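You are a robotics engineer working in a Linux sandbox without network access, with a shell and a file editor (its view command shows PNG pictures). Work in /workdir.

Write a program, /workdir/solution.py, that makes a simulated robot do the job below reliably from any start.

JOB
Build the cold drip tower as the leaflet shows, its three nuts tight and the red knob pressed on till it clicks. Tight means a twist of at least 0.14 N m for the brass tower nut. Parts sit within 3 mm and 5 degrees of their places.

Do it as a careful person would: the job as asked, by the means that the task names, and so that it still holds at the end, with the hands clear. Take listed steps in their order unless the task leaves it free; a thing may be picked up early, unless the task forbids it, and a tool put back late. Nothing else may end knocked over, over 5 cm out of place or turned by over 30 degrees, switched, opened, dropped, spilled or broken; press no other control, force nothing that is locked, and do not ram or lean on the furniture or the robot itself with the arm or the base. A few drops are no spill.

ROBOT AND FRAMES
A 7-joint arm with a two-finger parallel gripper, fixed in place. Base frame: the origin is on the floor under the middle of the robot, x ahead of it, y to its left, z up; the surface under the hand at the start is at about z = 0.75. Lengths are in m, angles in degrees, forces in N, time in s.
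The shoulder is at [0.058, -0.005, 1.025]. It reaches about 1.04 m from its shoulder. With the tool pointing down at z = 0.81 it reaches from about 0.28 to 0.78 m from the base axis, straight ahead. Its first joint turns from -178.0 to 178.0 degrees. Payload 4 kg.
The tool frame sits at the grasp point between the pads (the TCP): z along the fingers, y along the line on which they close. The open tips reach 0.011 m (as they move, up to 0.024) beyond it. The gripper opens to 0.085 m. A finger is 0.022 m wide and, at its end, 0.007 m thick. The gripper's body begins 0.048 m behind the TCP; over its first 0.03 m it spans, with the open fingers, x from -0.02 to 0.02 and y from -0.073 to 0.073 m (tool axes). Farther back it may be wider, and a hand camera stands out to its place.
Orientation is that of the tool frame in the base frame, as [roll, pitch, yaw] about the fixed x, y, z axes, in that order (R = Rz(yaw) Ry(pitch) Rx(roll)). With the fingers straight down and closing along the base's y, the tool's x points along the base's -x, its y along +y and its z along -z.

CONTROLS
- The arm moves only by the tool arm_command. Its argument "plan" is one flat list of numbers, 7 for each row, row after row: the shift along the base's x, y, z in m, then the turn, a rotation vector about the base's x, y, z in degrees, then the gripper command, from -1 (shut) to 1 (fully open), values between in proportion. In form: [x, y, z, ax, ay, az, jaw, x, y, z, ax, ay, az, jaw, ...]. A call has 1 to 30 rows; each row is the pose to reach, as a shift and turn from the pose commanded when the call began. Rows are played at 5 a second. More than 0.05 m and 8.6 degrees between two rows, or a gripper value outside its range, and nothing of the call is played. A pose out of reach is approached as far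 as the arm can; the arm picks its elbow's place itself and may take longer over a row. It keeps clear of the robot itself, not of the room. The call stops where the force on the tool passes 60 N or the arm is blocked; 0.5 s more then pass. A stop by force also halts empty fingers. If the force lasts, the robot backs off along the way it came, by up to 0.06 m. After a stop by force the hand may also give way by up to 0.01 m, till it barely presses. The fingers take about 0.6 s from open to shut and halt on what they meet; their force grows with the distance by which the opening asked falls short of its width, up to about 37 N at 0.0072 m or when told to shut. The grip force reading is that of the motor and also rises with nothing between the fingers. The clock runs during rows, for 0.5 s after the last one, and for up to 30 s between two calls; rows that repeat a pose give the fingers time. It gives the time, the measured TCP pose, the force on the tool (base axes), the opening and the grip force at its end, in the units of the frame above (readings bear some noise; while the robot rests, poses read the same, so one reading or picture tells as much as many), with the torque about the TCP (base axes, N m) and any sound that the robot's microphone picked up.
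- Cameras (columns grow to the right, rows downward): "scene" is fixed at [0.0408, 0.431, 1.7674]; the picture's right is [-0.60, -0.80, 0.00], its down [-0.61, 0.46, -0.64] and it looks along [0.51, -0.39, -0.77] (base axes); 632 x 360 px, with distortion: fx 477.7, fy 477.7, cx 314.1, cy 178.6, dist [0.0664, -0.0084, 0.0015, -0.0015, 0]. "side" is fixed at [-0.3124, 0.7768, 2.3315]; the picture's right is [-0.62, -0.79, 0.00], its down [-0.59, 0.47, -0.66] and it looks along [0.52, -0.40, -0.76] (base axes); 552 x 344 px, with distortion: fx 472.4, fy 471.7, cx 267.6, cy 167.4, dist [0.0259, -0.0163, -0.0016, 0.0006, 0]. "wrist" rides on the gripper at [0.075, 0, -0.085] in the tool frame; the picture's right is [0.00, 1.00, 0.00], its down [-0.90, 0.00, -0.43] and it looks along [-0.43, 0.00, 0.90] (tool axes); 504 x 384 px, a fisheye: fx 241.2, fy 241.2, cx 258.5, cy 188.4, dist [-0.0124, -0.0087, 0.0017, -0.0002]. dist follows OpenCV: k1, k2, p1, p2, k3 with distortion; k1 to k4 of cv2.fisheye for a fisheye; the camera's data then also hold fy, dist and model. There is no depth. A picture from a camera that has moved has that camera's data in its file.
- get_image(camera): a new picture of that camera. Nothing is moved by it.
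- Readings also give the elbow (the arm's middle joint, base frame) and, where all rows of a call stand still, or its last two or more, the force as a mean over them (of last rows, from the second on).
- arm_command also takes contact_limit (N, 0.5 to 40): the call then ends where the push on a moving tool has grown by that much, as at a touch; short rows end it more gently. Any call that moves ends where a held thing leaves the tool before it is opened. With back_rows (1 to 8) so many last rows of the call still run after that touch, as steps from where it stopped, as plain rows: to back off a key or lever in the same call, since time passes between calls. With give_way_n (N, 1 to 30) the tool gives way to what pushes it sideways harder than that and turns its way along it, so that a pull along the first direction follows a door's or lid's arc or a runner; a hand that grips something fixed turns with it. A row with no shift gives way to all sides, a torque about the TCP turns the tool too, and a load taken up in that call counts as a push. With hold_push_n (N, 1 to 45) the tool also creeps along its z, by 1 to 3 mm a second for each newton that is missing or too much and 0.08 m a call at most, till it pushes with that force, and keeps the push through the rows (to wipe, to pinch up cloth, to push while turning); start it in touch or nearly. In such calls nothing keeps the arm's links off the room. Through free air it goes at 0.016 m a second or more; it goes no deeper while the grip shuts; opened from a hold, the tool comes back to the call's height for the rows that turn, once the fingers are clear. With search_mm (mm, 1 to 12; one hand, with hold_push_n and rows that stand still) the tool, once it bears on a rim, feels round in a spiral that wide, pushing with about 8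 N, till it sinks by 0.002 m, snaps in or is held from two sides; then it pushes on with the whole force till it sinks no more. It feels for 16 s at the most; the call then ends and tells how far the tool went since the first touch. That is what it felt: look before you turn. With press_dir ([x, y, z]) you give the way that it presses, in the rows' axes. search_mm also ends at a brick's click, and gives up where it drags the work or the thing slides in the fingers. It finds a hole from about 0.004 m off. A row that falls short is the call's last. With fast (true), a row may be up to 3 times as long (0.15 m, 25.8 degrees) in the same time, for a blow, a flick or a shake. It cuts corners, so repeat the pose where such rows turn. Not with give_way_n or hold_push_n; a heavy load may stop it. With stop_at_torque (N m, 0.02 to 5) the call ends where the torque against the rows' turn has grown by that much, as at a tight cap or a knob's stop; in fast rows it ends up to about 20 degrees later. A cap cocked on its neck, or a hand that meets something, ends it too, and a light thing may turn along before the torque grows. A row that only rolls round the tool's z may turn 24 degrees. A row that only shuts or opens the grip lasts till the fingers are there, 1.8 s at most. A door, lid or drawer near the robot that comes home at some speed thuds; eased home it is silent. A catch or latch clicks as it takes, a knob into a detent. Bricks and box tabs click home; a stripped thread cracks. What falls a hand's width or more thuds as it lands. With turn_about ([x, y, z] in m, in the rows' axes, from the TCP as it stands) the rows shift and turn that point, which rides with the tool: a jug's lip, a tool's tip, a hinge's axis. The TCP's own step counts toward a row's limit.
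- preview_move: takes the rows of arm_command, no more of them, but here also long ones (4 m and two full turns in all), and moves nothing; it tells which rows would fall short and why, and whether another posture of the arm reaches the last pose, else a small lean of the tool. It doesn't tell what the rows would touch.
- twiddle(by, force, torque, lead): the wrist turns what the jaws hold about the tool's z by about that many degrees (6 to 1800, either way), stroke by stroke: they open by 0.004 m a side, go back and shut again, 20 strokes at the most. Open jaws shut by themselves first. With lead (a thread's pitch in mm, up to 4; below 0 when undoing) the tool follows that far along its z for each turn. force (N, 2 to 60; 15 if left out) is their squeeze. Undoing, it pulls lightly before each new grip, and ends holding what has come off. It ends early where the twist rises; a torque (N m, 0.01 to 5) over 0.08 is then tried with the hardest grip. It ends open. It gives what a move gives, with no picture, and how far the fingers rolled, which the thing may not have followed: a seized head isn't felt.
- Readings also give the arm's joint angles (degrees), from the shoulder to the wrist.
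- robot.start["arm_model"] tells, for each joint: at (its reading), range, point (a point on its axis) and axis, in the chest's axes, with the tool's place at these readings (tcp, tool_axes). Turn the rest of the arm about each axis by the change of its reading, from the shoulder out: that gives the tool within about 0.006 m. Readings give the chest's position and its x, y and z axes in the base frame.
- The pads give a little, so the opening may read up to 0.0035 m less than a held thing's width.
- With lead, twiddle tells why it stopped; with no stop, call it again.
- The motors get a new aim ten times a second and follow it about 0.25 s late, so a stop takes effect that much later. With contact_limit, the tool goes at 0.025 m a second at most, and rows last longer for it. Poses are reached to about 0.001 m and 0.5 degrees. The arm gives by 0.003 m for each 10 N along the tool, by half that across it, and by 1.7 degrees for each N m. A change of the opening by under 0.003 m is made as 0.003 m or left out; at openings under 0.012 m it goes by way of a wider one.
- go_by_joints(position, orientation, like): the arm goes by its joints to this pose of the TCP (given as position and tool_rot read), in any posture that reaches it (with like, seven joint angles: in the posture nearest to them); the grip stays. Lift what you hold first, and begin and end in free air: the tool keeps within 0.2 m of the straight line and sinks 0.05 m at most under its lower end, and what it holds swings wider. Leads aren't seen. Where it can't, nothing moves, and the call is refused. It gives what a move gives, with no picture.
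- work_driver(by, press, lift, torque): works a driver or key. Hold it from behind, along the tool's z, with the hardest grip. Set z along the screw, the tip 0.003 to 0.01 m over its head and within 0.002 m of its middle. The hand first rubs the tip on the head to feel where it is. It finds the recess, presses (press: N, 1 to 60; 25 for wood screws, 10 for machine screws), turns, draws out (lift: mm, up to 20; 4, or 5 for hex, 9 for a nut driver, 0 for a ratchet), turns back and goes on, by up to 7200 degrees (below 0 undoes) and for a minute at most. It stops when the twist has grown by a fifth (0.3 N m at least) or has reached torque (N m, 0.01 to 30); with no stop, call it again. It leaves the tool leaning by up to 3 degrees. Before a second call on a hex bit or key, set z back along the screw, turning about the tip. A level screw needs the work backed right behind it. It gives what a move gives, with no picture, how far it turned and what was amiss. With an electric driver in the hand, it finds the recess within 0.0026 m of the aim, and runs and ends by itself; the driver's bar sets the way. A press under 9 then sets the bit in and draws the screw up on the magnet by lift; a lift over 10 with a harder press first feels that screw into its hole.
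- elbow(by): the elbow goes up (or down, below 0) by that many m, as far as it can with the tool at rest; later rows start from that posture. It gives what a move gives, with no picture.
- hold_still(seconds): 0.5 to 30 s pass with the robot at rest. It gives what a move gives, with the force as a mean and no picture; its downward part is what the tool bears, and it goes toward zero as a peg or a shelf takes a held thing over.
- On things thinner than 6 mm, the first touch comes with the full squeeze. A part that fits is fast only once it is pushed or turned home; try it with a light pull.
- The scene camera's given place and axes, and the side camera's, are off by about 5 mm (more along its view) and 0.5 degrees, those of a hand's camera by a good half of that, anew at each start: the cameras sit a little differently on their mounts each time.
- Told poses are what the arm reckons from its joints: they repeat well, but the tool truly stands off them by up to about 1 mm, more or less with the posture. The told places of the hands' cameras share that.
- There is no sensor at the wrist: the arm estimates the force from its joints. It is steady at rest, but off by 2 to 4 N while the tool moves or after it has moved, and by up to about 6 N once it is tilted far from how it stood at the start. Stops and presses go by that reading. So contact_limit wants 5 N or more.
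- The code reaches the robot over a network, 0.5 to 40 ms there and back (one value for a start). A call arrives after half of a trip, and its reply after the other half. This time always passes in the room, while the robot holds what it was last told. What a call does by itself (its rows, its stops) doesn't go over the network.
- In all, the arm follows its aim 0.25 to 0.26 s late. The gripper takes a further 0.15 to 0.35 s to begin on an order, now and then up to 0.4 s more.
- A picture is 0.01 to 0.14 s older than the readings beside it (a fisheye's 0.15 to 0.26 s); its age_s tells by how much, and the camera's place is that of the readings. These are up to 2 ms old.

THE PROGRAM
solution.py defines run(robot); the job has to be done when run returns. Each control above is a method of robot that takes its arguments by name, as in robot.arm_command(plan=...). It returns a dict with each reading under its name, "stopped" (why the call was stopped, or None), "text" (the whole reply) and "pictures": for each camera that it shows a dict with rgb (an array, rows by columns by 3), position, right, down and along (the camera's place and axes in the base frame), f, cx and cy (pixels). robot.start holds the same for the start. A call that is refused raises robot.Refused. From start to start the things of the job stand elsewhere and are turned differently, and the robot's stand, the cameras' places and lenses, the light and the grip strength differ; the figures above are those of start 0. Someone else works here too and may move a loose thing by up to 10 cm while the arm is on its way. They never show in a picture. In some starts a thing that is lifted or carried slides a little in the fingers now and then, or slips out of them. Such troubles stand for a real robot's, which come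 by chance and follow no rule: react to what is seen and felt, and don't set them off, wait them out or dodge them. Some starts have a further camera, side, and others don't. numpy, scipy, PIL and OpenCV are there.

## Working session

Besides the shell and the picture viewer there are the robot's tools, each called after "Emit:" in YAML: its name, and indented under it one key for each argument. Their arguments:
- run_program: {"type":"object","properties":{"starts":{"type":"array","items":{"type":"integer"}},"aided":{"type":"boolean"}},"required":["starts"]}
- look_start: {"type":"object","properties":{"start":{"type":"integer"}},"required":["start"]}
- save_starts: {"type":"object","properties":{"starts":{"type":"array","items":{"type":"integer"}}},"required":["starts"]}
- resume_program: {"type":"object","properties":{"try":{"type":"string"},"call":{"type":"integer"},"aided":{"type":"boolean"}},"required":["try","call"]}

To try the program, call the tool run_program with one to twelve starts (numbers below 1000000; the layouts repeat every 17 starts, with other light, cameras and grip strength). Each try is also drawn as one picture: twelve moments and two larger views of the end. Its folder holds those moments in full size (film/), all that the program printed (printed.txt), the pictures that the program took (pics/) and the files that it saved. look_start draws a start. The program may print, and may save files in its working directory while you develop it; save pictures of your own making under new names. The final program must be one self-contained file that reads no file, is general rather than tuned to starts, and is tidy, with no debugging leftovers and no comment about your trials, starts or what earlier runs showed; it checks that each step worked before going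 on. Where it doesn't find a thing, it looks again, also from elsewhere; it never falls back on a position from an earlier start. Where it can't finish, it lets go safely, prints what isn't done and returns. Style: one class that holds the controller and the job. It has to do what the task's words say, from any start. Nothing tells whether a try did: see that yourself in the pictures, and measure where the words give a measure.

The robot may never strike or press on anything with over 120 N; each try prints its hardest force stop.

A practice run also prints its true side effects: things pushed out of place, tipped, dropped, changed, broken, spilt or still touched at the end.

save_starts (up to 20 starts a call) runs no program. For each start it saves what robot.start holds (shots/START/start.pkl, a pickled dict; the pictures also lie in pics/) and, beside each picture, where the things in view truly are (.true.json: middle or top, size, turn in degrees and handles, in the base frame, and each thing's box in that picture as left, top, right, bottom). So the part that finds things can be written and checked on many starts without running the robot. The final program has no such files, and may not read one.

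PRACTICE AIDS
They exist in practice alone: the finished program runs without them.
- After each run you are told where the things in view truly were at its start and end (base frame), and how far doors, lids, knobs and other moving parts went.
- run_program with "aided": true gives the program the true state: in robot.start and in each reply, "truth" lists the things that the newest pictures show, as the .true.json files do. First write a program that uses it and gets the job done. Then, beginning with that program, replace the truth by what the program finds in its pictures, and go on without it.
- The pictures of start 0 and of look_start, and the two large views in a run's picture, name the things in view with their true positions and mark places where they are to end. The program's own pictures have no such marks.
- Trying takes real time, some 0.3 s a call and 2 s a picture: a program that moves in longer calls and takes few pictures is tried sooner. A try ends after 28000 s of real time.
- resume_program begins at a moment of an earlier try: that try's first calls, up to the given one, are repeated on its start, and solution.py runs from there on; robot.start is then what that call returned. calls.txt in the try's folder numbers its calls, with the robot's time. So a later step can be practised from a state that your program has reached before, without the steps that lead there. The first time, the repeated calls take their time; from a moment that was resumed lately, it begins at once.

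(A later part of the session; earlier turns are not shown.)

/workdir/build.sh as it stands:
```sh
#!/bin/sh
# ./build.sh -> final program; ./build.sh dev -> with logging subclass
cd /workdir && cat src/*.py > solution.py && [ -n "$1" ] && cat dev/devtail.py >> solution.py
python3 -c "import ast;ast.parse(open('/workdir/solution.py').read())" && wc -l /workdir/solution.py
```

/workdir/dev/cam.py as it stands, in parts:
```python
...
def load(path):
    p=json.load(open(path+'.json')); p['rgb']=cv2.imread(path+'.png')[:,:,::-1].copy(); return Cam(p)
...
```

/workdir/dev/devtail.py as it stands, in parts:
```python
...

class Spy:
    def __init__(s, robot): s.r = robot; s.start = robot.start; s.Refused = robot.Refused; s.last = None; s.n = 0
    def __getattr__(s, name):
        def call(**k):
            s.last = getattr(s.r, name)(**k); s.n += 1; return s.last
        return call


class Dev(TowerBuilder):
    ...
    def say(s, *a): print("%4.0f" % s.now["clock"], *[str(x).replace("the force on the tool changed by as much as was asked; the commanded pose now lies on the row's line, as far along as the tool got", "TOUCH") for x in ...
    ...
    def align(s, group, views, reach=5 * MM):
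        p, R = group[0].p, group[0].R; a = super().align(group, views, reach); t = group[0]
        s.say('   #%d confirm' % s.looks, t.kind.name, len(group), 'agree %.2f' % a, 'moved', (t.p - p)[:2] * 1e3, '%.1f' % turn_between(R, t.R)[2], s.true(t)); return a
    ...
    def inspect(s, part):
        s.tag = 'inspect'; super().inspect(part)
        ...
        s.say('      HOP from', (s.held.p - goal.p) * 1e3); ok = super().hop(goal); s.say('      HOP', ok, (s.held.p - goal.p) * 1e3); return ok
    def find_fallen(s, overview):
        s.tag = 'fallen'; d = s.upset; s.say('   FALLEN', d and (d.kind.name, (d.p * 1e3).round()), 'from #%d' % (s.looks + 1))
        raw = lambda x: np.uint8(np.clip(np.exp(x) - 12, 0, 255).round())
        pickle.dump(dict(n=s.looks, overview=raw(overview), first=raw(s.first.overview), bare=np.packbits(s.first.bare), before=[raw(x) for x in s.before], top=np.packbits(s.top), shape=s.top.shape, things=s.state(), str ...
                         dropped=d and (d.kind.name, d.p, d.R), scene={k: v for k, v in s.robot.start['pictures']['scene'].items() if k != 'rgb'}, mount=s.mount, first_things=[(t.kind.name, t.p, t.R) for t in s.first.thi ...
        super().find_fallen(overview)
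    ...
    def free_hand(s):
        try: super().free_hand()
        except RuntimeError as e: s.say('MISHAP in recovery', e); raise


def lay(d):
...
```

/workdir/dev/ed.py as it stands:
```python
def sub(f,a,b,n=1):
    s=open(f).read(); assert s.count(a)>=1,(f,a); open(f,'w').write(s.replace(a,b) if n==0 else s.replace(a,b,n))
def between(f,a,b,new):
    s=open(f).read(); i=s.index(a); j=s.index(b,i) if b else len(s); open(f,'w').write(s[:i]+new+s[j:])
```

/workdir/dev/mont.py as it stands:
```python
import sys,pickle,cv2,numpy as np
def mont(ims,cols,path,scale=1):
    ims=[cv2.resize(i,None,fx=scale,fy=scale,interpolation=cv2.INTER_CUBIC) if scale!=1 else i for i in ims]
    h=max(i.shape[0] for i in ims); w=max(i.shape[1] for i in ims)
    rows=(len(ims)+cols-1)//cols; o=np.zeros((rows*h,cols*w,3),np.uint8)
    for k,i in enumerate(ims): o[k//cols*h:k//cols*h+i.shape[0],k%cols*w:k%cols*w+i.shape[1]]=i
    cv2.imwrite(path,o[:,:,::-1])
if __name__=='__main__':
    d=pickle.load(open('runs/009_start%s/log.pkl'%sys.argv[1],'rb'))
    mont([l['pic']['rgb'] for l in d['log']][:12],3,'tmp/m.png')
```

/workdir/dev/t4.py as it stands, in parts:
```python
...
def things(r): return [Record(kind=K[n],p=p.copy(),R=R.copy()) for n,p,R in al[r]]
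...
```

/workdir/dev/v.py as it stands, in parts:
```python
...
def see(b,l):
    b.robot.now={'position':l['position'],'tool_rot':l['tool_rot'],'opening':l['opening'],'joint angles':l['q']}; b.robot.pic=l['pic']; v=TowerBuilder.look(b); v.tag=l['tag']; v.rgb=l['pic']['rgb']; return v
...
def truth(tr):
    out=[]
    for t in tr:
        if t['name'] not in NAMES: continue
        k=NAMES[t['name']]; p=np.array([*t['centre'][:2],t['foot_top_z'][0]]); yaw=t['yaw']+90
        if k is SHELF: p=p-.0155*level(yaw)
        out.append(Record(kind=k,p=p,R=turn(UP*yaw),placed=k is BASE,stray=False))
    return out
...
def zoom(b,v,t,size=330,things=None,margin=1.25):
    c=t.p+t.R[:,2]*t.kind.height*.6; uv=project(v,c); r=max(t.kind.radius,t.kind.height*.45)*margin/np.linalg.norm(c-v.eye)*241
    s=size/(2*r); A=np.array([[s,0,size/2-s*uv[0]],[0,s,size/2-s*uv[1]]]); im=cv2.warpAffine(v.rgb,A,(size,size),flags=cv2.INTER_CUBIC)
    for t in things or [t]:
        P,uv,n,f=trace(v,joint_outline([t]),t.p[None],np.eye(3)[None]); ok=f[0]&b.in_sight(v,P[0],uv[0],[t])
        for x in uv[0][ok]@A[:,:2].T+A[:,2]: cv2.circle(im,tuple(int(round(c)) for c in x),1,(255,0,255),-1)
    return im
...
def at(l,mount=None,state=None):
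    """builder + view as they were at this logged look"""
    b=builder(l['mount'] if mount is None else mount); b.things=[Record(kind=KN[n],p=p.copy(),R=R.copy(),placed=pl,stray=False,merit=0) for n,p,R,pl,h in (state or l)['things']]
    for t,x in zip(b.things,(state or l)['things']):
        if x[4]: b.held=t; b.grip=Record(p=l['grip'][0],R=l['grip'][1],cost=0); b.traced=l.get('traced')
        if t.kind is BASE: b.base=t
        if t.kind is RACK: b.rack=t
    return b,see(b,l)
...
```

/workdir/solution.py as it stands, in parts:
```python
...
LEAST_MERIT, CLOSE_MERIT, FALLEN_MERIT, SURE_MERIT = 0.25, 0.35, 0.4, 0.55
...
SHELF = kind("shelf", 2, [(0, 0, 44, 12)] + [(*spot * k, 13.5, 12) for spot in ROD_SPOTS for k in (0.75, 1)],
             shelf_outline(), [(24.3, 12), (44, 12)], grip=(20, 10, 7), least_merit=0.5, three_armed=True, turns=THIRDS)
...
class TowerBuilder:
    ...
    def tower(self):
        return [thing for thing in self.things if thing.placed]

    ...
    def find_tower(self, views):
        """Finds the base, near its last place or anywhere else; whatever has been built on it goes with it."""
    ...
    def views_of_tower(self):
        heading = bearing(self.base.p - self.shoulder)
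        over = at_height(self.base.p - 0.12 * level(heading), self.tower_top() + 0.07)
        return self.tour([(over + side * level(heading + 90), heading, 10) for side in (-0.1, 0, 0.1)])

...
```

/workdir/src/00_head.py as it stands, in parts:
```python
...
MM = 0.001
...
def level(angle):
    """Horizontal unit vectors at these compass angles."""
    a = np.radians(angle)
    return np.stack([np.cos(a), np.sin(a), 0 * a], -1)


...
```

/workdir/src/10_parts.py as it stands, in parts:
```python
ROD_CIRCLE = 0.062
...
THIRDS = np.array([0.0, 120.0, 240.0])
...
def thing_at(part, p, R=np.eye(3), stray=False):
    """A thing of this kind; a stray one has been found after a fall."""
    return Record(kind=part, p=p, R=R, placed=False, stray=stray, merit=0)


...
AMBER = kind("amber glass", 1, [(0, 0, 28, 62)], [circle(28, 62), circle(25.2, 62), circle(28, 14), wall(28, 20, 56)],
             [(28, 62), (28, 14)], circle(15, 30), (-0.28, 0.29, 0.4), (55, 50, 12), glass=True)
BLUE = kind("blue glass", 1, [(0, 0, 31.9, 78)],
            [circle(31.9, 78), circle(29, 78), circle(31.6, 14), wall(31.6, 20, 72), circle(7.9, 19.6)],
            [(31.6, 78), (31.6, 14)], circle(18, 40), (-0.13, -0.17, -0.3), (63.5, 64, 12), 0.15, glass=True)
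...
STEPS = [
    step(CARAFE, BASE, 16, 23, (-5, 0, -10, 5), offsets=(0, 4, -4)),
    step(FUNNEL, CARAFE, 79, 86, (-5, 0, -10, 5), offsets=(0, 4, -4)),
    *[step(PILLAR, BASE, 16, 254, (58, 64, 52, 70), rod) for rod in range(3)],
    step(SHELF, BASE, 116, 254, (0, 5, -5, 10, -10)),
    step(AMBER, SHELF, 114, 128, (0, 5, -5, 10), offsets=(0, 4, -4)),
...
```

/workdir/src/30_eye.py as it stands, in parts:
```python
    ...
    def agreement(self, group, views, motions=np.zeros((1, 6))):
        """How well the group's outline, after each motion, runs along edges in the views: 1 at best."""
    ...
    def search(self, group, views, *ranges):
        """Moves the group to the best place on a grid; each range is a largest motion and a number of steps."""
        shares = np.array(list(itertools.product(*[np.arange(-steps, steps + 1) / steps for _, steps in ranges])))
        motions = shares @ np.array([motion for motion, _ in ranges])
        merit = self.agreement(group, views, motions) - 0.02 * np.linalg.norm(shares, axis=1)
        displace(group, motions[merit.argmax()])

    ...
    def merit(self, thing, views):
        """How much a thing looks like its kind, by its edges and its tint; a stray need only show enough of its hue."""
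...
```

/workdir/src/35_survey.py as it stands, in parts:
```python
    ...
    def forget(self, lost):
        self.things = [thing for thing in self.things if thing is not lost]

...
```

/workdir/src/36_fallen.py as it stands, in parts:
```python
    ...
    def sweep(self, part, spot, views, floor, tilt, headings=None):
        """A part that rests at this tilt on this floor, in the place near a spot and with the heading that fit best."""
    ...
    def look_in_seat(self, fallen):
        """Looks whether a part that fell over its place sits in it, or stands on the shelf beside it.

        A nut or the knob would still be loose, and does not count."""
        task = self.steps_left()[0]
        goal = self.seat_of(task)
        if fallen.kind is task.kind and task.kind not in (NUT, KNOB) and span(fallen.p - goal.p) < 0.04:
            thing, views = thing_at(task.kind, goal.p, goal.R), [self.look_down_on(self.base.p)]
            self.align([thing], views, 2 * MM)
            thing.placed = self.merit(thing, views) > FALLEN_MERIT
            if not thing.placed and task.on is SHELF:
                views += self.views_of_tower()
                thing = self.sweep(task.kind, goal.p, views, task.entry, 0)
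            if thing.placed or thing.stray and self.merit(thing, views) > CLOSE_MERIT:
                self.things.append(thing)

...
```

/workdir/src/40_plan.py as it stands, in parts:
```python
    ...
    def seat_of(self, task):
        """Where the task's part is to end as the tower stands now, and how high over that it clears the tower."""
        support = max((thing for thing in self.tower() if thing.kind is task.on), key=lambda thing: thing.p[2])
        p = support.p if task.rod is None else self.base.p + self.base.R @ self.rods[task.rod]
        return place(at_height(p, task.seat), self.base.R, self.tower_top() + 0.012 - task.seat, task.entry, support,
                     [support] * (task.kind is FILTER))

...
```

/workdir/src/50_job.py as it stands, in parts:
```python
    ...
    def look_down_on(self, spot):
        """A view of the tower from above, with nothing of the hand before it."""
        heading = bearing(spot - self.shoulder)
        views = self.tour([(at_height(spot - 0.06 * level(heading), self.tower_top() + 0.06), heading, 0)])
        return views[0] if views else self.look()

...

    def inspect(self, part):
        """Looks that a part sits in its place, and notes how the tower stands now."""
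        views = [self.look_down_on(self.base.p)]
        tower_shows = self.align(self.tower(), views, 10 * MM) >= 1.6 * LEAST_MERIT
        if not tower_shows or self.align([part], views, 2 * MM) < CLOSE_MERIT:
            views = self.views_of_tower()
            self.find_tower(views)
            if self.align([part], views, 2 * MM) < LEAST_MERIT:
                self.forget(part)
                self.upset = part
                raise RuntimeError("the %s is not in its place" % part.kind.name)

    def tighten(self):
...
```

```bash
cd /workdir && cat > dev/t89.py <<'E'
import glob,re,collections,numpy as np
D=collections.defaultdict(list)
for f in sorted(glob.glob('/workdir/runs/0[34]*/dev.txt')):
    L=open(f).read().split('\n'); r=f.split('/')[-2]
    for a,b in zip(L,L[1:]):
        m=re.search(r'#(\d+) confirm base \d+ agree ([\d.]+)',a); n=re.search(r'#(\d+) confirm ([a-z ]+) 1 agree ([\d.]+) moved \[(.*?)\]',b)
        if m and n and m[1]==n[1] and n[2]!='base': D[n[2]].append((float(n[3]),np.hypot(*map(float,n[4].split())),float(m[2]),r[1:3]+'/'+r[9:]+'#'+n[1]))
for k,v in D.items():
    v.sort(); a=np.array([x[:3] for x in v]); print(k,len(v),'agree pct',np.percentile(a[:,0],[0,5,25,50,100]).round(2),'moved',np.percentile(a[:,1],[50,95,100]).round(1)); print('    ',*['%.2f/%.1f/%.2f %s'%x for x in v[:12 if 'glass' in k else 5]],sep=' | ')
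E
python3 dev/t89.py
```

```text
carafe 38 agree pct [0.71 0.71 0.75 0.79 0.85] moved [0.5 1.3 1.9]
     | 0.71/0.4/0.73 40/102#29 | 0.71/0.5/0.73 30/62#23 | 0.71/0.9/0.70 48/10#34 | 0.71/1.3/0.68 34/10#47 | 0.72/0.6/0.71 40/10#34
funnel 44 agree pct [0.77 0.78 0.8  0.82 0.88] moved [0.8 2.7 2.9]
     | 0.77/0.2/0.77 30/67#29 | 0.77/1.3/0.73 43/10#49 | 0.78/0.1/0.73 40/10#41 | 0.78/1.7/0.72 34/10#73 | 0.79/0.2/0.78 40/102#36
pillar 194 agree pct [0.32 0.41 0.46 0.52 0.7 ] moved [0.6 1.5 2.3]
     | 0.32/1.6/0.69 34/4#90 | 0.35/1.7/0.72 30/55#61 | 0.36/0.3/0.67 36/8#47 | 0.37/0.7/0.70 39/104#54 | 0.39/0.6/0.69 48/102#48
shelf 64 agree pct [0.66 0.73 0.77 0.82 0.86] moved [0.3 0.6 0.9]
     | 0.66/0.4/0.58 36/13#132 | 0.67/0.4/0.60 30/67#101 | 0.72/0.4/0.65 36/5#142 | 0.73/0.3/0.66 41/64#177 | 0.74/0.2/0.68 43/10#150
amber glass 39 agree pct [0.22 0.27 0.68 0.76 0.84] moved [0.7 3.7 4.5]
     | 0.22/4.5/0.23 43/64#89 | 0.26/1.2/0.22 48/54#86 | 0.27/1.2/0.20 48/10#77 | 0.27/1.3/0.19 48/102#71 | 0.30/3.8/0.46 48/102#68 | 0.33/3.1/0.46 48/10#74 | 0.33/3.7/0.46 48/54#83 | 0.40/1.4/0.51 48/64#94 | 0.62/0.4/0.63 41/10#79 | 0.67/0.5/0.65 40/10#72 | 0.68/0.3/0.64 34/10#144 | 0.70/0.4/0.67 43/10#90
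filter 32 agree pct [0.03 0.06 0.77 0.8  0.81] moved [1.2 2.5 3.6]
     | 0.03/2.1/0.20 48/10#88 | 0.06/2.0/0.49 48/102#78 | 0.06/2.9/0.49 48/54#94 | 0.10/0.4/0.50 48/10#85 | 0.13/0.9/0.24 48/54#97
dish 35 agree pct [0.13 0.38 0.67 0.73 0.85] moved [0.4 3.6 4.2]
     | 0.13/2.1/0.50 48/10#168 | 0.37/0.1/0.59 30/67#77 | 0.38/0.5/0.63 36/5#118 | 0.43/1.3/0.61 30/58#81 | 0.54/1.6/0.62 36/13#108
nut 78 agree pct [0.51 0.53 0.61 0.65 0.79] moved [2.7 4.2 4.4]
     | 0.51/4.1/0.62 40/10#140 | 0.52/3.5/0.67 40/54#149 | 0.53/2.7/0.77 30/62#315 | 0.53/3.9/0.62 41/64#195 | 0.53/4.1/0.59 43/10#168
blue glass 26 agree pct [0.77 0.78 0.78 0.82 0.87] moved [0.1 0.3 0.4]
     | 0.77/0.1/0.66 39/54#145 | 0.78/0.0/0.66 36/5#190 | 0.78/0.0/0.67 40/54#156 | 0.78/0.1/0.66 41/54#151 | 0.78/0.1/0.61 34/10#204 | 0.78/0.2/0.65 43/54#140 | 0.78/0.3/0.60 41/10#148 | 0.79/0.0/0.73 30/58#151 | 0.80/0.1/0.62 40/10#147 | 0.81/0.1/0.66 40/102#163 | 0.81/0.2/0.67 39/102#136 | 0.81/0.2/0.71 30/67#125
needle 23 agree pct [0.49 0.52 0.58 0.6  0.66] moved [0.5 0.8 1.2]
     | 0.49/0.4/0.68 39/54#151 | 0.52/0.3/0.71 30/67#131 | 0.53/0.5/0.70 37/69#186 | 0.55/0.0/0.62 41/10#154 | 0.56/0.3/0.70 40/54#162
lid 23 agree pct [0.68 0.69 0.71 0.75 0.79] moved [0.6 1.2 1.8]
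     | 0.68/0.1/0.62 39/102#149 | 0.69/0.6/0.63 39/54#158 | 0.69/1.1/0.61 41/54#164 | 0.70/1.0/0.62 39/104#149 | 0.71/0.4/0.57 41/10#161
knob 23 agree pct [0.7  0.72 0.74 0.75 0.8 ] moved [0.6 1.  1.5]
     | 0.70/0.6/0.67 30/67#143 | 0.72/0.7/0.69 30/58#169 | 0.72/1.0/0.61 37/70#246 | 0.72/1.5/0.58 41/10#167 | 0.73/0.6/0.69 30/62#339
```

```bash
cd /workdir && cat > dev/t90.py <<'E'
from v import *
def some(r,ns):
    out={}; f=open('/workdir/runs/%s/log.pks'%r,'rb')
    while len(out)<len(ns):
        l=pickle.load(f)
        if l['n'] in ns: out[l['n']]=l
    return out
ims=[]
for r,n in (('048_start10',74),('048_start54',83),('048_start102',68),('048_start64',94),('043_start64',86)):
    l=some(r,[n])[n]; b,v=at(l); t=[t for t in b.things if t.kind is AMBER][0]; ims.append(zoom(b,v,t,300,margin=2))
for r in ('043_start10','043_start54','043_start104','041_start64','040_start102'):
    f=open('/workdir/runs/%s/log.pks'%r,'rb')
    while True:
        l=pickle.load(f)
        if any(t[0]=='amber glass' and t[3] and not t[4] for t in l['things']): break
    b,v=at(l); t=[t for t in b.things if t.kind is AMBER][0]; ims.append(zoom(b,v,t,300,margin=2))
cv2.imwrite('/workdir/tmp/a.png',np.vstack([np.hstack(ims[:5]),np.hstack(ims[5:])])[...,::-1])
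E
cd dev && python3 t90.py
```

```text
(no output)
```

View /workdir/tmp/a.png

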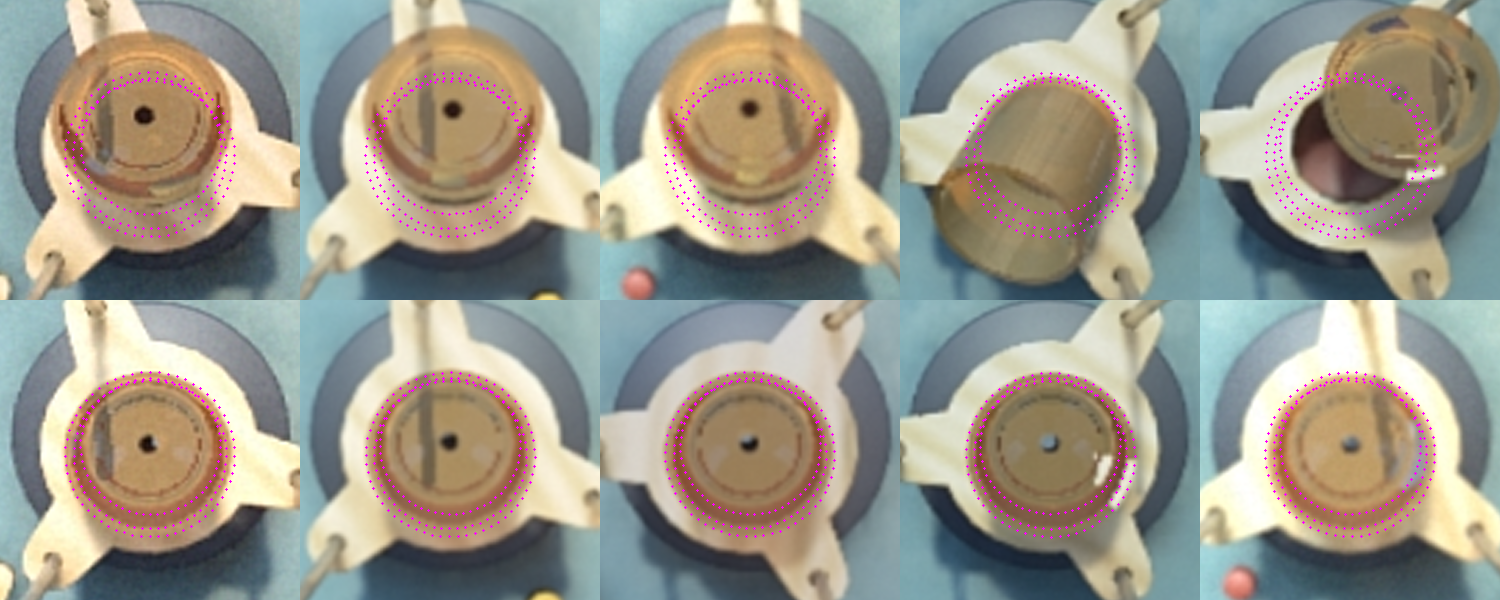

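```bash
cd /workdir && cat > dev/t91.py <<'E'
from v import *
def some(r,ns):
    out={}; f=open('/workdir/runs/%s/log.pks'%r,'rb')
    while len(out)<len(ns):
        l=pickle.load(f)
        if l['n'] in ns: out[l['n']]=l
    return out
def judge(tag,ls,kind=AMBER):
    b,v=at(ls[0]); views=[v]+[see(b,l) for l in ls[1:]]
    for t in [t for t in b.things if t.kind is kind]: b.forget(t)
    b.rods=ROD_CIRCLE*level(THIRDS); task=[t for t in STEPS if t.kind is kind][0]; goal=b.seat_of(task)
    out=[tag,len(views)]
    for vs in [views[:1]]+[views]*(len(views)>1):
        t=thing_at(kind,goal.p,goal.R); a=b.align([t],vs,2*MM)
        s=b.sweep(kind,goal.p,vs,task.entry,0)
        out+=['| seat %.2f/%.2f shelf %.2f/%.2f (down %.2f)'%(a,b.merit(t,vs),b.agreement([s],vs)[0],b.merit(s,vs),b.merit(s,views[:1])),((s.p-goal.p)[:2]*1e3).round(1)]
    tr=[t for t in truth(ls[0]['truth']) if t.kind is kind]
    print(*out,'true',tr and ((tr[0].p-goal.p)*1e3).round(1))
for r,n,k in (('048_start10',74,4),('048_start54',83,4),('048_start102',68,4),('048_start64',94,1),('043_start64',86,4),('048_start102',78,4),('048_start54',94,4)):
    ls=some(r,range(n,n+k)); judge(r+'#%d'%n,list(ls.values()))
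for kind in (AMBER,BLUE):
  for r in ('043_start10','043_start54','043_start104','041_start64','040_start102','041_start10'):
    f=open('/workdir/runs/%s/log.pks'%r,'rb'); e=None
    while True:
        l=pickle.load(f)
        if any(t[0]==kind.name and t[3] and not t[4] for t in l['things']): break
        if l['tag']=='after': e=l
    judge(r+' seated '+kind.name,[l],kind); judge(r+' empty',[e],kind)
E
cd dev && python3 t91.py
```

```text
048_start10#74 4 | seat 0.33/0.33 shelf 0.56/0.56 (down 0.56) [10.9 -6.9] | seat 0.28/0.24 shelf 0.64/0.64 (down 0.57) [10.8 -6.8] true [10.9 -7.3 14. ]
048_start54#83 4 | seat 0.32/0.32 shelf 0.60/0.60 (down 0.60) [ 12.4 -13. ] | seat 0.28/0.28 shelf 0.69/0.69 (down 0.66) [ 10.1 -10.8] true [ 11.2 -10.   14. ]
048_start102#68 4 | seat 0.31/0.31 shelf 0.54/0.54 (down 0.54) [18.2 -1.6] | seat 0.28/0.27 shelf 0.65/0.65 (down 0.60) [15.5 -1.3] true [15.1 -1.2 14. ]
048_start64#94 1 | seat 0.40/0.40 shelf 0.38/0.38 (down 0.38) [-1.7  2.6] true [ -7.3   4.8 -10. ]
043_start64#86 4 | seat 0.13/0.13 shelf 0.37/0.37 (down 0.37) [ 24.2 -22.7] | seat 0.19/0.19 shelf 0.43/0.43 (down 0.48) [ 24.  -21.2] true [ 22.  -19.6  14. ]
048_start102#78 4 | seat 0.34/0.11 shelf 0.43/0.43 (down 0.43) [-5.8 -0.1] | seat 0.24/0.10 shelf 0.20/0.20 (down 0.44) [-6.1 -1.6] true [-57.7   5.  131. ]
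048_start54#94 4 | seat 0.37/0.27 shelf 0.44/0.44 (down 0.44) [-6.2  0.3] | seat 0.19/0.08 shelf 0.16/0.16 (down 0.40) [-4.6  3.2] true [-44.6  41.  132. ]
043_start10 seated amber glass 1 | seat 0.70/0.70 shelf 0.62/0.62 (down 0.62) [-1.9  2.5] true [0.9 0.2 0. ]Traceback (most recent call last):
  File "/workdir/dev/t91.py", line 28, in <module>
    judge(r+' seated '+kind.name,[l],kind); judge(r+' empty',[e],kind)
                                            ~~~~~^^^^^^^^^^^^^^^^^^^^^
  File "/workdir/dev/t91.py", line 11, in judge
    b.rods=ROD_CIRCLE*level(THIRDS); task=[t for t in STEPS if t.kind is kind][0]; goal=b.seat_of(task)
                                                                                        ~~~~~~~~~^^^^^^
  File "src", line 1274, in seat_of
ValueError: max() iterable argument is empty
```

```bash
cd /workdir && cat > /tmp/e.py <<'E'
import sys; sys.path.insert(0,'dev')
from ed import *
between('src/36_fallen.py','            thing, views = thing_at(task.kind, goal.p, goal.R), [self.look_down_on','    def find_fallen','''            found, views = [thing_at(task.kind, goal.p, goal.R)], [self.look_down_on(self.base.p)]
            self.align(found, views, 2 * MM)
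            if task.on is SHELF:
                views += self.views_of_tower()
                found.append(self.sweep(task.kind, goal.p, views, task.entry, 0))
            thing = max(found, key=lambda thing: self.merit(thing, views))
            if self.merit(thing, views) > (CLOSE_MERIT if thing.stray else FALLEN_MERIT):
                thing.placed = not thing.stray
                self.things.append(thing)

''')
between('src/50_job.py','    def inspect(self, part):','                self.forget(part)','''    def inspect(self, part):
        """Looks that a part sits in its place, and notes how the tower stands now.

        A glass has to match better than other parts, since its bare seat looks much like it."""
        from_above, aslant = (SURE_MERIT, CLOSE_MERIT) if part.kind.glass else (CLOSE_MERIT, LEAST_MERIT)
        views = [self.look_down_on(self.base.p)]
        tower_shows = self.align(self.tower(), views, 10 * MM) >= 1.6 * LEAST_MERIT
        if not tower_shows or self.align([part], views, 2 * MM) < from_above:
            views = self.views_of_tower()
            self.find_tower(views)
            if self.align([part], views, 2 * MM) < aslant:
''')
sub('src/50_job.py','from_above, aslant = (','overhead, aslant = (')
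sub('src/50_job.py','2 * MM) < from_above:','2 * MM) < overhead:')
sub('dev/devtail.py','''        except RuntimeError as e: s.say('MISHAP in recovery', e); raise
''','''        except RuntimeError as e: s.say('MISHAP in recovery', e); raise
        if s.surveys > 6: raise KeyboardError
''')
sub('dev/devtail.py','class Spy:','class KeyboardError(Exception): pass\n\n\nclass Spy:')
E
python3 /tmp/e.py; ./build.sh; awk 'length>120' solution.py; ./build.sh dev
```

```text
1813 /workdir/solution.py
1999 /workdir/solution.py
```

Emit:
run_program:
  starts: [10,54,102]
  aided: true

```text
start 10: the program ran to its end; ended at 2447 s after 1461 calls; force stops 0; side effects: none; picture: runs/049_start10/film.png
truly, at the start (base frame, m): tower base middle [0.484, -0.436, 0.877], turned -128.0 degrees; wooden pillar middle [0.608, -0.149, 0.81], turned -157.0 degrees; wooden pillar middle [0.628, -0.197, 0.81], turned -157.0 degrees; wooden pillar middle [0.561, -0.168, 0.81], turned -157.0 degrees; ring shelf middle [0.697, -0.055, 0.756], turned 34.0 degrees; wooden pillar middle [0.582, -0.216, 0.81], turned -157.0 degrees; wooden pillar middle [0.515, -0.188, 0.81], turned -157.0 degrees; wooden pillar middle [0.535, -0.236, 0.81], turned -157.0 degrees; ring shelf middle [0.802, -0.331, 0.756], turned 0.0 degrees; banded carafe middle [0.319, -0.492, 0.785], turned -124.0 degrees; carafe funnel middle [0.164, -0.629, 0.758], turned 166.0 degrees; amber grounds glass middle [0.326, -0.708, 0.781], turned -104.0 degrees; steel filter middle [0.339, -0.602, 0.777], turned -121.0 degrees; spreader dish middle [0.027, -0.639, 0.757], turned 107.0 degrees; blue water glass middle [0.232, -0.767, 0.789], turned 167.0 degrees; valve needle middle [0.481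, -0.23, 0.812], turned -157.0 degrees
truly, at the end (base frame, m): tower base middle [0.482, -0.377, 0.877], turned -119.0 degrees; wooden pillar middle [0.481, -0.315, 0.816], turned 143.0 degrees; wooden pillar middle [0.627, -0.197, 0.81], turned -157.0 degrees; wooden pillar middle [0.429, -0.408, 0.816], turned -131.0 degrees; ring shelf middle [0.482, -0.361, 0.883], turned 1.0 degrees; wooden pillar middle [0.581, -0.217, 0.81], turned -157.0 degrees; wooden pillar middle [0.536, -0.406, 0.816], turned 147.0 degrees; wooden pillar middle [0.535, -0.236, 0.81], turned -157.0 degrees; ring shelf middle [0.802, -0.331, 0.756], turned 0.0 degrees; banded carafe middle [0.483, -0.378, 0.801], turned -154.0 degrees; carafe funnel middle [0.483, -0.379, 0.837], turned 157.0 degrees; amber grounds glass middle [0.489, -0.37, 0.912], turned -155.0 degrees; steel filter middle [0.339, -0.602, 0.777], turned -121.0 degrees; spreader dish middle [0.027, -0.639, 0.757], turned 107.0 degrees; blue water glass middle [0.232, -0.767, 0.789], turned 167.0 degrees; valve needle middle [0.481, -0.231, 0.812], turned -157.0 degrees
Mishap: the amber glass is not in its place
Mishap: the amber glass that fell is not to be seen
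Mishap: the amber glass that fell is not to be seen
Mishap: the amber glass that fell is not to be seen
Mishap: the amber glass that fell is not to be seen
Mishap: the amber glass that fell is not to be seen
Mishap: the amber glass that fell is not to be seen
Traceback (most recent call last):
  File "solution.py", line 1997, in run
    try: lay(d) if LAY else d.work()
                            ~~~~~~^^
  File "solution.py", line 1799, in work
    self.free_hand()
    ~~~~~~~~~~~~~~^^
  File "solution.py", line 1953, in free_hand
    if s.surveys > 6: raise KeyboardError
                      ^^^^^^^^^^^^^^^^^^^
<run_path>.KeyboardError

start 54: the program ran to its end; ended at 1266 s after 975 calls; force stops 0; side effects: none; picture: runs/049_start54/film.png
truly, at the start (base frame, m): tower base middle [0.478, -0.418, 0.877], turned -127.0 degrees; wooden pillar middle [0.569, -0.108, 0.81], turned -172.0 degrees; wooden pillar middle [0.576, -0.159, 0.81], turned -172.0 degrees; wooden pillar middle [0.519, -0.114, 0.81], turned -172.0 degrees; ring shelf middle [0.808, -0.222, 0.756], turned -49.0 degrees; wooden pillar middle [0.526, -0.166, 0.81], turned -172.0 degrees; wooden pillar middle [0.47, -0.121, 0.81], turned -172.0 degrees; wooden pillar middle [0.477, -0.173, 0.81], turned -172.0 degrees; ring shelf middle [0.686, -0.351, 0.756], turned 118.0 degrees; banded carafe middle [0.31, -0.245, 0.785], turned 167.0 degrees; carafe funnel middle [0.221, -0.337, 0.758], turned 75.0 degrees; amber grounds glass middle [0.237, -0.584, 0.781], turned 2.0 degrees; steel filter middle [0.322, -0.627, 0.777], turned 22.0 degrees; spreader dish middle [0.155, -0.636, 0.757], turned -134.0 degrees; blue water glass middle [0.188, -0.818, 0.789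], turned 36.0 degrees; valve needle middle [0.426, -0.153, 0.812], turned -172.0 degrees
truly, at the end (base frame, m): tower base middle [0.477, -0.386, 0.877], turned -122.0 degrees; wooden pillar middle [0.48, -0.324, 0.816], turned 155.0 degrees; wooden pillar middle [0.479, -0.324, 0.928], turned 123.0 degrees; wooden pillar middle [0.422, -0.415, 0.816], turned -149.0 degrees; ring shelf middle [0.491, -0.395, 0.984], turned -122.0 degrees; wooden pillar middle [0.53, -0.419, 0.928], turned 117.0 degrees; wooden pillar middle [0.53, -0.42, 0.816], turned 141.0 degrees; wooden pillar middle [0.422, -0.415, 0.928], turned 120.0 degrees; ring shelf middle [0.478, -0.371, 0.872], turned -2.0 degrees; banded carafe middle [0.477, -0.386, 0.801], turned 120.0 degrees; carafe funnel middle [0.477, -0.386, 0.837], turned 167.0 degrees; amber grounds glass middle [0.478, -0.387, 0.895], turned 18.0 degrees; steel filter middle [0.477, -0.387, 0.895], turned 10.0 degrees; spreader dish middle [0.478, -0.386, 0.93], turned -142.0 degrees; blue water glass middle [0.477, -0.387, 1.009], turned 49.0 degrees; valve needle middle [0.477, -0.388, 1.024], turned 125.0 degrees
Mishap: the amber glass is not in its place
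The tower is built.

start 102: the program ran to its end; ended at 2085 s after 1546 calls; force stops 0; side effects: none; picture: runs/049_start102/film.png
truly, at the start (base frame, m): tower base middle [0.655, -0.029, 0.877], turned -90.0 degrees; wooden pillar middle [0.491, 0.281, 0.81], turned -86.0 degrees; wooden pillar middle [0.543, 0.285, 0.81], turned -86.0 degrees; wooden pillar middle [0.495, 0.232, 0.81], turned -86.0 degrees; ring shelf middle [0.709, 0.169, 0.756], turned 1.0 degrees; wooden pillar middle [0.546, 0.235, 0.81], turned -86.0 degrees; wooden pillar middle [0.498, 0.182, 0.81], turned -86.0 degrees; wooden pillar middle [0.55, 0.185, 0.81], turned -86.0 degrees; ring shelf middle [0.883, 0.308, 0.756], turned -64.0 degrees; banded carafe middle [0.804, 0.046, 0.785], turned 158.0 degrees; carafe funnel middle [0.446, -0.01, 0.758], turned 152.0 degrees; amber grounds glass middle [0.502, -0.301, 0.781], turned -12.0 degrees; steel filter middle [0.378, -0.431, 0.777], turned -137.0 degrees; spreader dish middle [0.492, -0.166, 0.757], turned -172.0 degrees; blue water glass middle [0.723, -0.485, 0.789], turned 110.0 degrees; valve needle middle [0.527, 0.136, 0.812], turned -86.0 degrees
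truly, at the end (base frame, m): tower base middle [0.629, -0.062, 0.877], turned -101.0 degrees; wooden pillar middle [0.69, -0.074, 0.816], turned -17.0 degrees; wooden pillar middle [0.689, -0.074, 0.928], turned 66.0 degrees; wooden pillar middle [0.608, -0.003, 0.816], turned -102.0 degrees; ring shelf middle [0.624, -0.048, 0.872], turned 19.0 degrees; wooden pillar middle [0.588, -0.109, 0.928], turned -167.0 degrees; wooden pillar middle [0.587, -0.109, 0.816], turned -66.0 degrees; wooden pillar middle [0.608, -0.004, 0.928], turned -157.0 degrees; ring shelf middle [0.644, -0.065, 0.984], turned -101.0 degrees; banded carafe middle [0.629, -0.062, 0.801], turned 12.0 degrees; carafe funnel middle [0.629, -0.062, 0.837], turned 85.0 degrees; amber grounds glass middle [0.629, -0.064, 0.895], turned 5.0 degrees; steel filter middle [0.628, -0.063, 0.895], turned -83.0 degrees; spreader dish middle [0.627, -0.064, 0.93], turned -118.0 degrees; blue water glass middle [0.618, -0.063, 1.019], turned 107.0 degrees; valve needle middle [0.527, 0.135, 0.812], turned -86.0 degrees
Mishap: the amber glass is not in its place
Mishap: stopped in row 10: the held thing left the tool; the commanded pose is now the measured one
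Mishap: stopped in row 4: the held thing left the tool; the commanded pose is now the measured one
Mishap: stopped in row 9: the held thing left the tool; the commanded pose is now the measured one
Mishap: stopped in row 6: the held thing left the tool; the commanded pose is now the measured one
Mishap: the blue glass is not in its place
Mishap: the blue glass that fell is not to be seen
Traceback (most recent call last):
  File "solution.py", line 1997, in run
    try: lay(d) if LAY else d.work()
                            ~~~~~~^^
  File "solution.py", line 1799, in work
    self.free_hand()
    ~~~~~~~~~~~~~~^^
  File "solution.py", line 1953, in free_hand
    if s.surveys > 6: raise KeyboardError
                      ^^^^^^^^^^^^^^^^^^^
<run_path>.KeyboardError
```

```bash
cd /workdir && grep -n -B32 -A16 "CENTRE amber" runs/049_start10/dev.txt | head -56 | cut -c1-250; echo; grep -n -A22 "CENTRE blue" runs/049_start102/dev.txt | head -26 | cut -c1-220; grep "MISHAP\|NOTE" runs/049_start102/dev.txt runs/049_start54/dev.txt | cut -c1-200
```

```text
102- 523       down to [ -1.    1.  103.3]
103- 528       > stopped in row 26: TOUCH foot [ 463.4 -326.4  765.9] F [-1.   0.   0.6] w17.8
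104- 528    sink True off [-1.   1.  -0.1] F [-1.   0.   0.6]
105- 545       by joints True [-25.  -4. -47.  -1.  23.  -4. -18.]
106- 546    #65 confirm base 6 agree 0.67 moved [ 0.2 -0.1] -0.1 TRUE-EST [-0.4 -0.8  0. ] tilt 0 yaw 0.1
107- 546    #65 confirm pillar 1 agree 0.47 moved [ 0.8 -0.5] 0.0 TRUE-EST [-1.4  0.   0. ] tilt 0
108- 546 TRUEUP
109- 547    #66 confirm funnel 1 agree 0.81 moved [-0.1  0.1] -0.0 TRUE-EST [-0.2 -0.6 -0.5] tilt 0
110- 547 TRUEUP end funnel [ 0.8 -0.2] carafe [ 0.6 -0.4]
111- 547 PICK shelf [705.9 -67.2] lean 0 gap 12.0 [ -4.  62.  -0.  46.   0.  73. -40.] real 469 call 352
112- 555    #67 confirm shelf 1 agree 0.85 moved [ 0.1 -0.3] -0.1 TRUE-EST [-0.3 -0.4  0. ] tilt 0 yaw -0.4
113- 558    #68 confirm shelf 1 agree 0.82 moved [-0.5 -0.2] 0.0 TRUE-EST [ 0.2 -0.2  0. ] tilt 0 yaw -0.4
114- 563       gripped TRUE-EST [ 0.9 -0.7  0. ] tilt 0 yaw -0.5 traced 137 grip-plan [-0.5 -0.1  0.4]
115- 564       #70 lifted agree 0.78 TRUE-EST [ 1.  -0.8  0.3] tilt 0 yaw -0.4
116- 571    #71 sight agree 0.62 base agree 0.67 moved [ 0.6 -0.1] off base [0. 0.] TRUE-EST [-1.  -0.7  0. ] tilt 0 yaw 0.3
117- 571       in hand agree 0.80>0.80 moved [0.1 0.  0.2] turn(tool) [-0.1 -0.1 -0. ] w21.8 TRUE-EST [ 0.4 -0.1  0.2] tilt 0 yaw -0.0
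118- 573       down to [  0.2  -0.7 142.2]
119- 580       down to [-0.6  0.3 28.2]
120- 582       down to [-0.   0.1 -0.2]
121- 582    sink True off [-0.   0.1 -0.2] F [0.  0.6 5.4]
122- 589    #72 confirm base 7 agree 0.67 moved [0.5 0.2] 0.1 TRUE-EST [-1.6 -0.9  0. ] tilt 0 yaw 0.2
123- 589    #72 confirm shelf 1 agree 0.82 moved [ 0.2 -0. ] 0.0 TRUE-EST [-0.6 -0.   0. ] tilt 0 yaw 0.2
124- 589 PICK amber glass [ 326.6 -708.1] lean 10 gap 12.0 [-69.  66.   0.  30.   0.  74.  -1.] real 508 call 384
125- 597    #73 confirm amber glass 1 agree 0.62 moved [-0.5  0.5] 0.0 TRUE-EST [-0.1 -0.4  0. ] tilt 0
126- 601    #74 confirm amber glass 1 agree 0.63 moved [0.1 0.2] 0.0 TRUE-EST [-0.2 -0.6  0. ] tilt 0
127- 606       gripped TRUE-EST [-0.6 -0.5  0. ] tilt 0 traced 139 grip-plan [0.3 0.4 0.7]
128- 607       #76 lifted agree 0.59 TRUE-EST [ 0.  -1.2 -0.2] tilt 0
129- 612    #77 sight agree 0.67 shelf agree 0.80 moved [-0.1 -0.1] off base [ 0.3 -0.1] TRUE-EST [-0.5  0.   0. ] tilt 0 yaw 0.1
130- 612       in hand agree 0.54>0.54 moved [0.1 0.1 0.4] turn(tool) [-0.  0.  0.] w55.5 TRUE-EST [-0.3 -0.8  0. ] tilt 0
131- 619       down to [ 0.7 -0.1 18.8]
132- 622       > stopped in row 12: TOUCH foot [ 478.2 -388.2  864.5] F [-0.3  0.2  1.2] w55.5
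133- 622    sink True off [-0.5 -0.   0.5] F [-0.3  0.2  1.2]
134: 623    CENTRE amber glass [-0.2 -0.2  0.5] [-0.1  0.1  1.1] [-0.1  0.   0.5] F [-1.   0.2  0.5]
135- 624    CENTRED held TRUE-EST [-0.3 -2.  -0.5] tilt 0 base TRUE-EST [-1.4 -0.9  0. ] tilt 0 yaw 0.1 resight [-0.4  0.2]
136- 633    #79 confirm base 8 agree 0.49 moved [-0.2 -0.2] -0.3 TRUE-EST [-1.2  0.3  0. ] tilt 0 yaw 0.4
137- 633    #79 confirm amber glass 1 agree 0.36 moved [-0.8 -0.7] -0.0 TRUE-EST [2.3 9.1 8. ] tilt 39
138- 641    #82 confirm base 8 agree 0.44 moved [-0.3  0.4] 0.1 TRUE-EST [-0.9 -0.2  0. ] tilt 0 yaw 0.3
139- 641    #82 confirm base 8 agree 0.22 moved [ 3.9 -8.4] 4.4 TRUE-EST [-400.8 -342.1    0. ] tilt 0 yaw 34.0
140- 641    #82 confirm amber glass 1 agree 0.16 moved [-0.4  0.6] 0.0 TRUE-EST [3. 8. 8.] tilt 39
141- 641 MISHAP the amber glass is not in its place
142- 647 SURVEY from #83
143- 671    #89 confirm base 7 agree 0.63 moved [0.2 0.2] 0.2 TRUE-EST [-1.1 -0.4  0. ] tilt 0 yaw 0.1
144- 671    #89 confirm base 7 agree 0.63 moved [ 0.3 -0.1] -0.0 TRUE-EST [-1.  -0.4  0. ] tilt 0 yaw 0.2
145- 696       by joints True [-139.   40. -122.   -2.  -25.   -3.   18.]
146- 711    FALLEN ('amber glass', array([ 477., -388.,  864.])) from #96
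147- 746    #96 confirm amber glass 1 agree 0.39 moved [0.4 0.3] -0.0 TRUE-EST [1.2 7.5 8. ] tilt 39
148- 753    NOTE in seat False 0.5495140080753185
149- 753       changed [ 438. -496.] [ 446. -546.] [ 388. -290.] [ 450. -596.] [ 418. -344.]
150- 753    LOOKFOR ['amber glass'] [ 438. -496.] from #100

416:1825    CENTRE blue glass [0.3 0.6 0.2] [0.2 0.3 0.2] [0.2 0.3 0.2] [ 0.1  0.  -0. ] [-0.7 -0.4  0.3] [-0.8 -0.4  0.3] [0.2 0.3 0.4] [0.1 0.2 1.3] [0.1 0.2 1.3] [0.3 0.3 0.3] F [0.5 1.8 1. ]
417-1826    CENTRED held TRUE-EST [ 0.2  0.8 -0.3] tilt 0 base TRUE-EST [-0.6  0.3  0. ] tilt 0 yaw 0.0 resight [ 0.2 -0.1]
418-1833    #261 confirm base 18 agree 0.39 moved [0.1 0.1] 0.1 TRUE-EST [-0.7  0.2  0. ] tilt 0 yaw -0.1
419-1841    #264 confirm base 18 agree 0.33 moved [-1.  -0.2] -0.3 TRUE-EST [0.3 0.4 0. ] tilt 0 yaw 0.2
420-1841    #264 confirm base 18 agree 0.19 moved [ 7.9 -3.9] 6.5 TRUE-EST [ -27.3 -597.1    0. ] tilt 0 yaw -5.6
421-1841    #264 confirm blue glass 1 agree 0.11 moved [-0.7 -0.2] -0.0 TRUE-EST [-10.1   0.9  10. ] tilt 21
422-1841 MISHAP the blue glass is not in its place
423-1846 SURVEY from #265
424-1877       by joints True [ 68.   6.  51.   2.  22.  -5. -24.]
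425-1878    #271 confirm base 17 agree 0.42 moved [-0.2 -0.3] 0.2 TRUE-EST [0.5 0.7 0. ] tilt 0 yaw -0.0
426-1878    #271 confirm base 17 agree 0.42 moved [-0.9 -0.6] -6.8 TRUE-EST [-0.2  0.5  0. ] tilt 0 yaw -0.5
427-1904    FALLEN ('blue glass', array([628., -62., 970.])) from #279
428-1925    #279 confirm blue glass 1 agree 0.14 moved [ 0.6 -1.5] 0.0 TRUE-EST [-11.6   2.2  10. ] tilt 21
429-1934    NOTE in seat False 0.6008389011177611
430-1934       changed [496. -62.] [446. -50.] [ 814. -240.] [ 728. -468.] [ 450. -100.]
431-1934    LOOKFOR ['blue glass'] [496. -62.] from #283
432-1943       by joints True [-42.  -9. -63.  -1.  25.  -6. -26.]
433-1959       by joints True [ 32.  -7.  47.   1. -20.  -3.  19.]
434-1960       readings blue glass 1s | -0.13 t0 h0 [483. -88. 789.] | -0.09 t90 h-98 [513. -60. 782.]
435-1960    LOOKFOR ['blue glass'] [446. -50.] from #286
436-1974       by joints True [-35.  -5. -48.  -1.  24.  -4. -25.]
437-1989       by joints True [ 36. -10.  51.   2. -29.  -6.  29.]
438-1990       readings blue glass 2s | -0.19 t0 h0 [492. -35. 789.] | 0.03 t90 h20 [476. -71. 782.]
runs/049_start102/dev.txt: 586 MISHAP the amber glass is not in its place
runs/049_start102/dev.txt: 688    NOTE in seat False 0
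runs/049_start102/dev.txt: 763 MISHAP stopped in row 10: the held thing left the tool; the commanded pose is now the measured one
runs/049_start102/dev.txt:1000 MISHAP stopped in row 4: the held thing left the tool; the commanded pose is now the measured one
runs/049_start102/dev.txt:1064    NOTE in seat False 0.5602665984734191
runs/049_start102/dev.txt:1110    NOTE restage pillar tilt 90
runs/049_start102/dev.txt:1151    NOTE restaged True tilt 0 [466.6 414.7 750. ]
runs/049_start102/dev.txt:1170 MISHAP stopped in row 9: the held thing left the tool; the commanded pose is now the measured one
runs/049_start102/dev.txt:1231    NOTE in seat False 0.565054795671691
runs/049_start102/dev.txt:1285    NOTE restage pillar tilt 90
runs/049_start102/dev.txt:1326    NOTE restaged True tilt 0 [467.1 414.8 750. ]
runs/049_start102/dev.txt:1344 MISHAP stopped in row 6: the held thing left the tool; the commanded pose is now the measured one
runs/049_start102/dev.txt:1409    NOTE in seat False 0.5372250508551277
runs/049_start102/dev.txt:1618    NOTE restage shelf tilt 0
runs/049_start102/dev.txt:1656    NOTE restaged True tilt 0 [442.5 436.3 750. ]
runs/049_start102/dev.txt:1841 MISHAP the blue glass is not in its place
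runs/049_start102/dev.txt:1934    NOTE in seat False 0.6008389011177611
runs/049_start102/dev.txt:2082 MISHAP in survey the blue glass that fell is not to be seen
runs/049_start54/dev.txt: 585 MISHAP the amber glass is not in its place
runs/049_start54/dev.txt: 684    NOTE in seat False 0
```

```bash
cd /workdir && cat > dev/t92.py <<'E'
from v import *
r=sys.argv[1]; f=open('/workdir/runs/%s/log.pks'%r,'rb'); last=None; prev=None
try:
  while True:
    l=pickle.load(f); l.pop('pic')
    b=[t for t in l['truth'] if t['name']=='tower base']
    if b:
        c=np.array(b[0]['centre']); s=[(t['name'][:6],t['centre'][2],t['tilt']) for t in l['truth'] if t['name'] in('ring shelf','amber grounds glass') and np.hypot(*(t['centre']-c)[:2])<.04]
        if last is None or np.abs(c-last[0]).max()>.0015 or abs(b[0]['yaw']-last[1])>1.5:
            print(l['n'],l['clock'],l['tag'],c,b[0]['yaw'],s,'| last seen #',last and last[2],'| tcp',l['position'],np.round(l['q']),'prev',prev and (prev['position'],np.round(prev['q'])))
        last=(c,b[0]['yaw'],l['n'])
    prev=l
except EOFError: pass
E
cd dev; python3 t92.py 049_start10 | cut -c1-420
```

```text
1 7.5 survey [ 0.48 -0.44  0.88] -128.0 [] | last seen # None | tcp [-0.0352, -0.3571, 1.0802] [-64. -12.  33. 115.  12.  51. -13.] prev None
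25 188.1 drag [ 0.48 -0.41  0.88] -115.0 [] | last seen # 24 | tcp [0.3206, -0.3937, 1.0744] [-58.  15.   1.  84.  -3.  71.  15.] prev ([0.4856, -0.3743, 1.0333], array([-114.,   72.,  -93.,  109.,   54.,   20.,   20.]))
29 243.6 drag [ 0.48 -0.39  0.88] -108.0 [] | last seen # 28 | tcp [0.3175, -0.3791, 1.0739] [-58.  13.   0.  87.  -3.  70.  15.] prev ([0.4695, -0.347, 1.0334], array([-112.,   85., -106.,  103.,   50.,   42.,   33.]))
103 799.7 fallen [ 0.48 -0.38  0.88] -119.0 [('ring s', 0.883, 7), ('amber ', 0.912, 43)] | last seen # 102 | tcp [0.2898, -0.4756, 0.8817] [-82.  35.   2. 102. 127. -47. -65.] prev ([0.458, -0.3472, 1.0314], array([  3.,  26.,  38.,  91.,  20.,  56., -77.]))
```

```bash
cd /workdir && awk '$1>=750 && $1<=830' runs/049_start10/dev.txt | cut -c1-250; awk '$2>=752 && $2<=801' runs/049_start10/calls.txt | tr '\n' ';'; cat > dev/t93.py <<'E'
from v import *
def some(r,ns):
    out={}; f=open('/workdir/runs/%s/log.pks'%r,'rb')
    while len(out)<len(ns):
        l=pickle.load(f)
        if l['n'] in ns: out[l['n']]=l
    return out
ls=some('049_start10',range(99,105))
for n,l in ls.items(): print(n,l['clock'],l['position'],l['tool_rot'],l['q'],l['opening'],[(t['centre'],t['yaw']) for t in l['truth'] if t['name']=='tower base'])
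pickle.dump(ls,open('/workdir/tmp/hit.pkl','wb'))
E
cd dev; python3 t93.py
```

```text
 753    NOTE in seat False 0.5495140080753185
 753       changed [ 438. -496.] [ 446. -546.] [ 388. -290.] [ 450. -596.] [ 418. -344.]
 753    LOOKFOR ['amber glass'] [ 438. -496.] from #100
 799       by joints True [ 41. -37.  88.   2.  68. -97. -88.]
 800       readings amber glass 5s | -0.20 t0 h0 [ 437. -503.  781.] | -0.14 t90 h144 [ 395. -463.  778.] | -0.19 t0 h0 [ 449. -451.  797.] | -0.14 t13 h-131 [ 456. -448.  793.] | -0.14 t90 h-41 [ 442. -451.  794.] | -0.06 t82 h-39 [ 452. -445.  797.
 800    LOOKFOR ['amber glass'] [ 446. -546.] from #104
502 752.2 s arm_command;503 753.3 s hold_still;504 753.3 s get_image;505 753.3 s get_image;506 757.8 s arm_command;507 760.7 s arm_command;508 761.7 s hold_still;509 761.8 s get_image;510 761.8 s get_image;511 764.4 s arm_command;512 766.7 s arm_command;513 767.7 s hold_still;514 767.8 s get_image;515 767.8 s get_image;516 770.6 s arm_command;517 772.9 s arm_command;518 774.0 s hold_still;519 774.0 s get_image;520 774.0 s get_image;521 786.9 s arm_command;522 791.4 s arm_command;523 798.7 s go_by_joints;524 799.7 s hold_still;525 799.8 s get_image;526 799.8 s get_image;99 753.3 [0.4577, -0.2326, 1.073] [179.8, -10.0, -42.7] [-16.2, 13.6, 16.4, 87.0, -1.9, 70.1, -10.5] 0.0851 [([0.477, -0.388, 0.877], -108.0)]
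100 761.7 [0.4091, -0.5053, 0.9826] [179.9, 0.0, -162.4] [-41.4, 48.2, 37.6, 50.1, -27.0, 88.7, -93.1] 0.0851 [([0.477, -0.388, 0.877], -108.0)]
101 767.7 [0.4563, -0.5202, 0.8813] [-179.9, 0.4, -52.9] [-48.0, 56.2, 14.0, 46.9, -11.9, 78.3, 5.4] 0.0851 [([0.477, -0.388, 0.877], -108.0)]
102 774.0 [0.458, -0.3472, 1.0314] [179.8, -34.8, -97.4] [3.0, 25.9, 37.8, 91.1, 20.0, 55.5, -77.1] 0.0851 [([0.477, -0.388, 0.877], -108.0)]
103 799.7 [0.2898, -0.4756, 0.8817] [-179.7, -35.1, -8.0] [-81.9, 35.4, 2.3, 102.3, 127.4, -46.6, -65.4] 0.0851 [([0.482, -0.377, 0.877], -119.0)]
104 826.0 [0.4176, -0.5534, 0.8819] [179.8, -0.2, -164.6] [-61.0, 57.5, -11.6, 44.5, 10.1, 79.0, -111.9] 0.0851 [([0.482, -0.377, 0.877], -119.0)]
```

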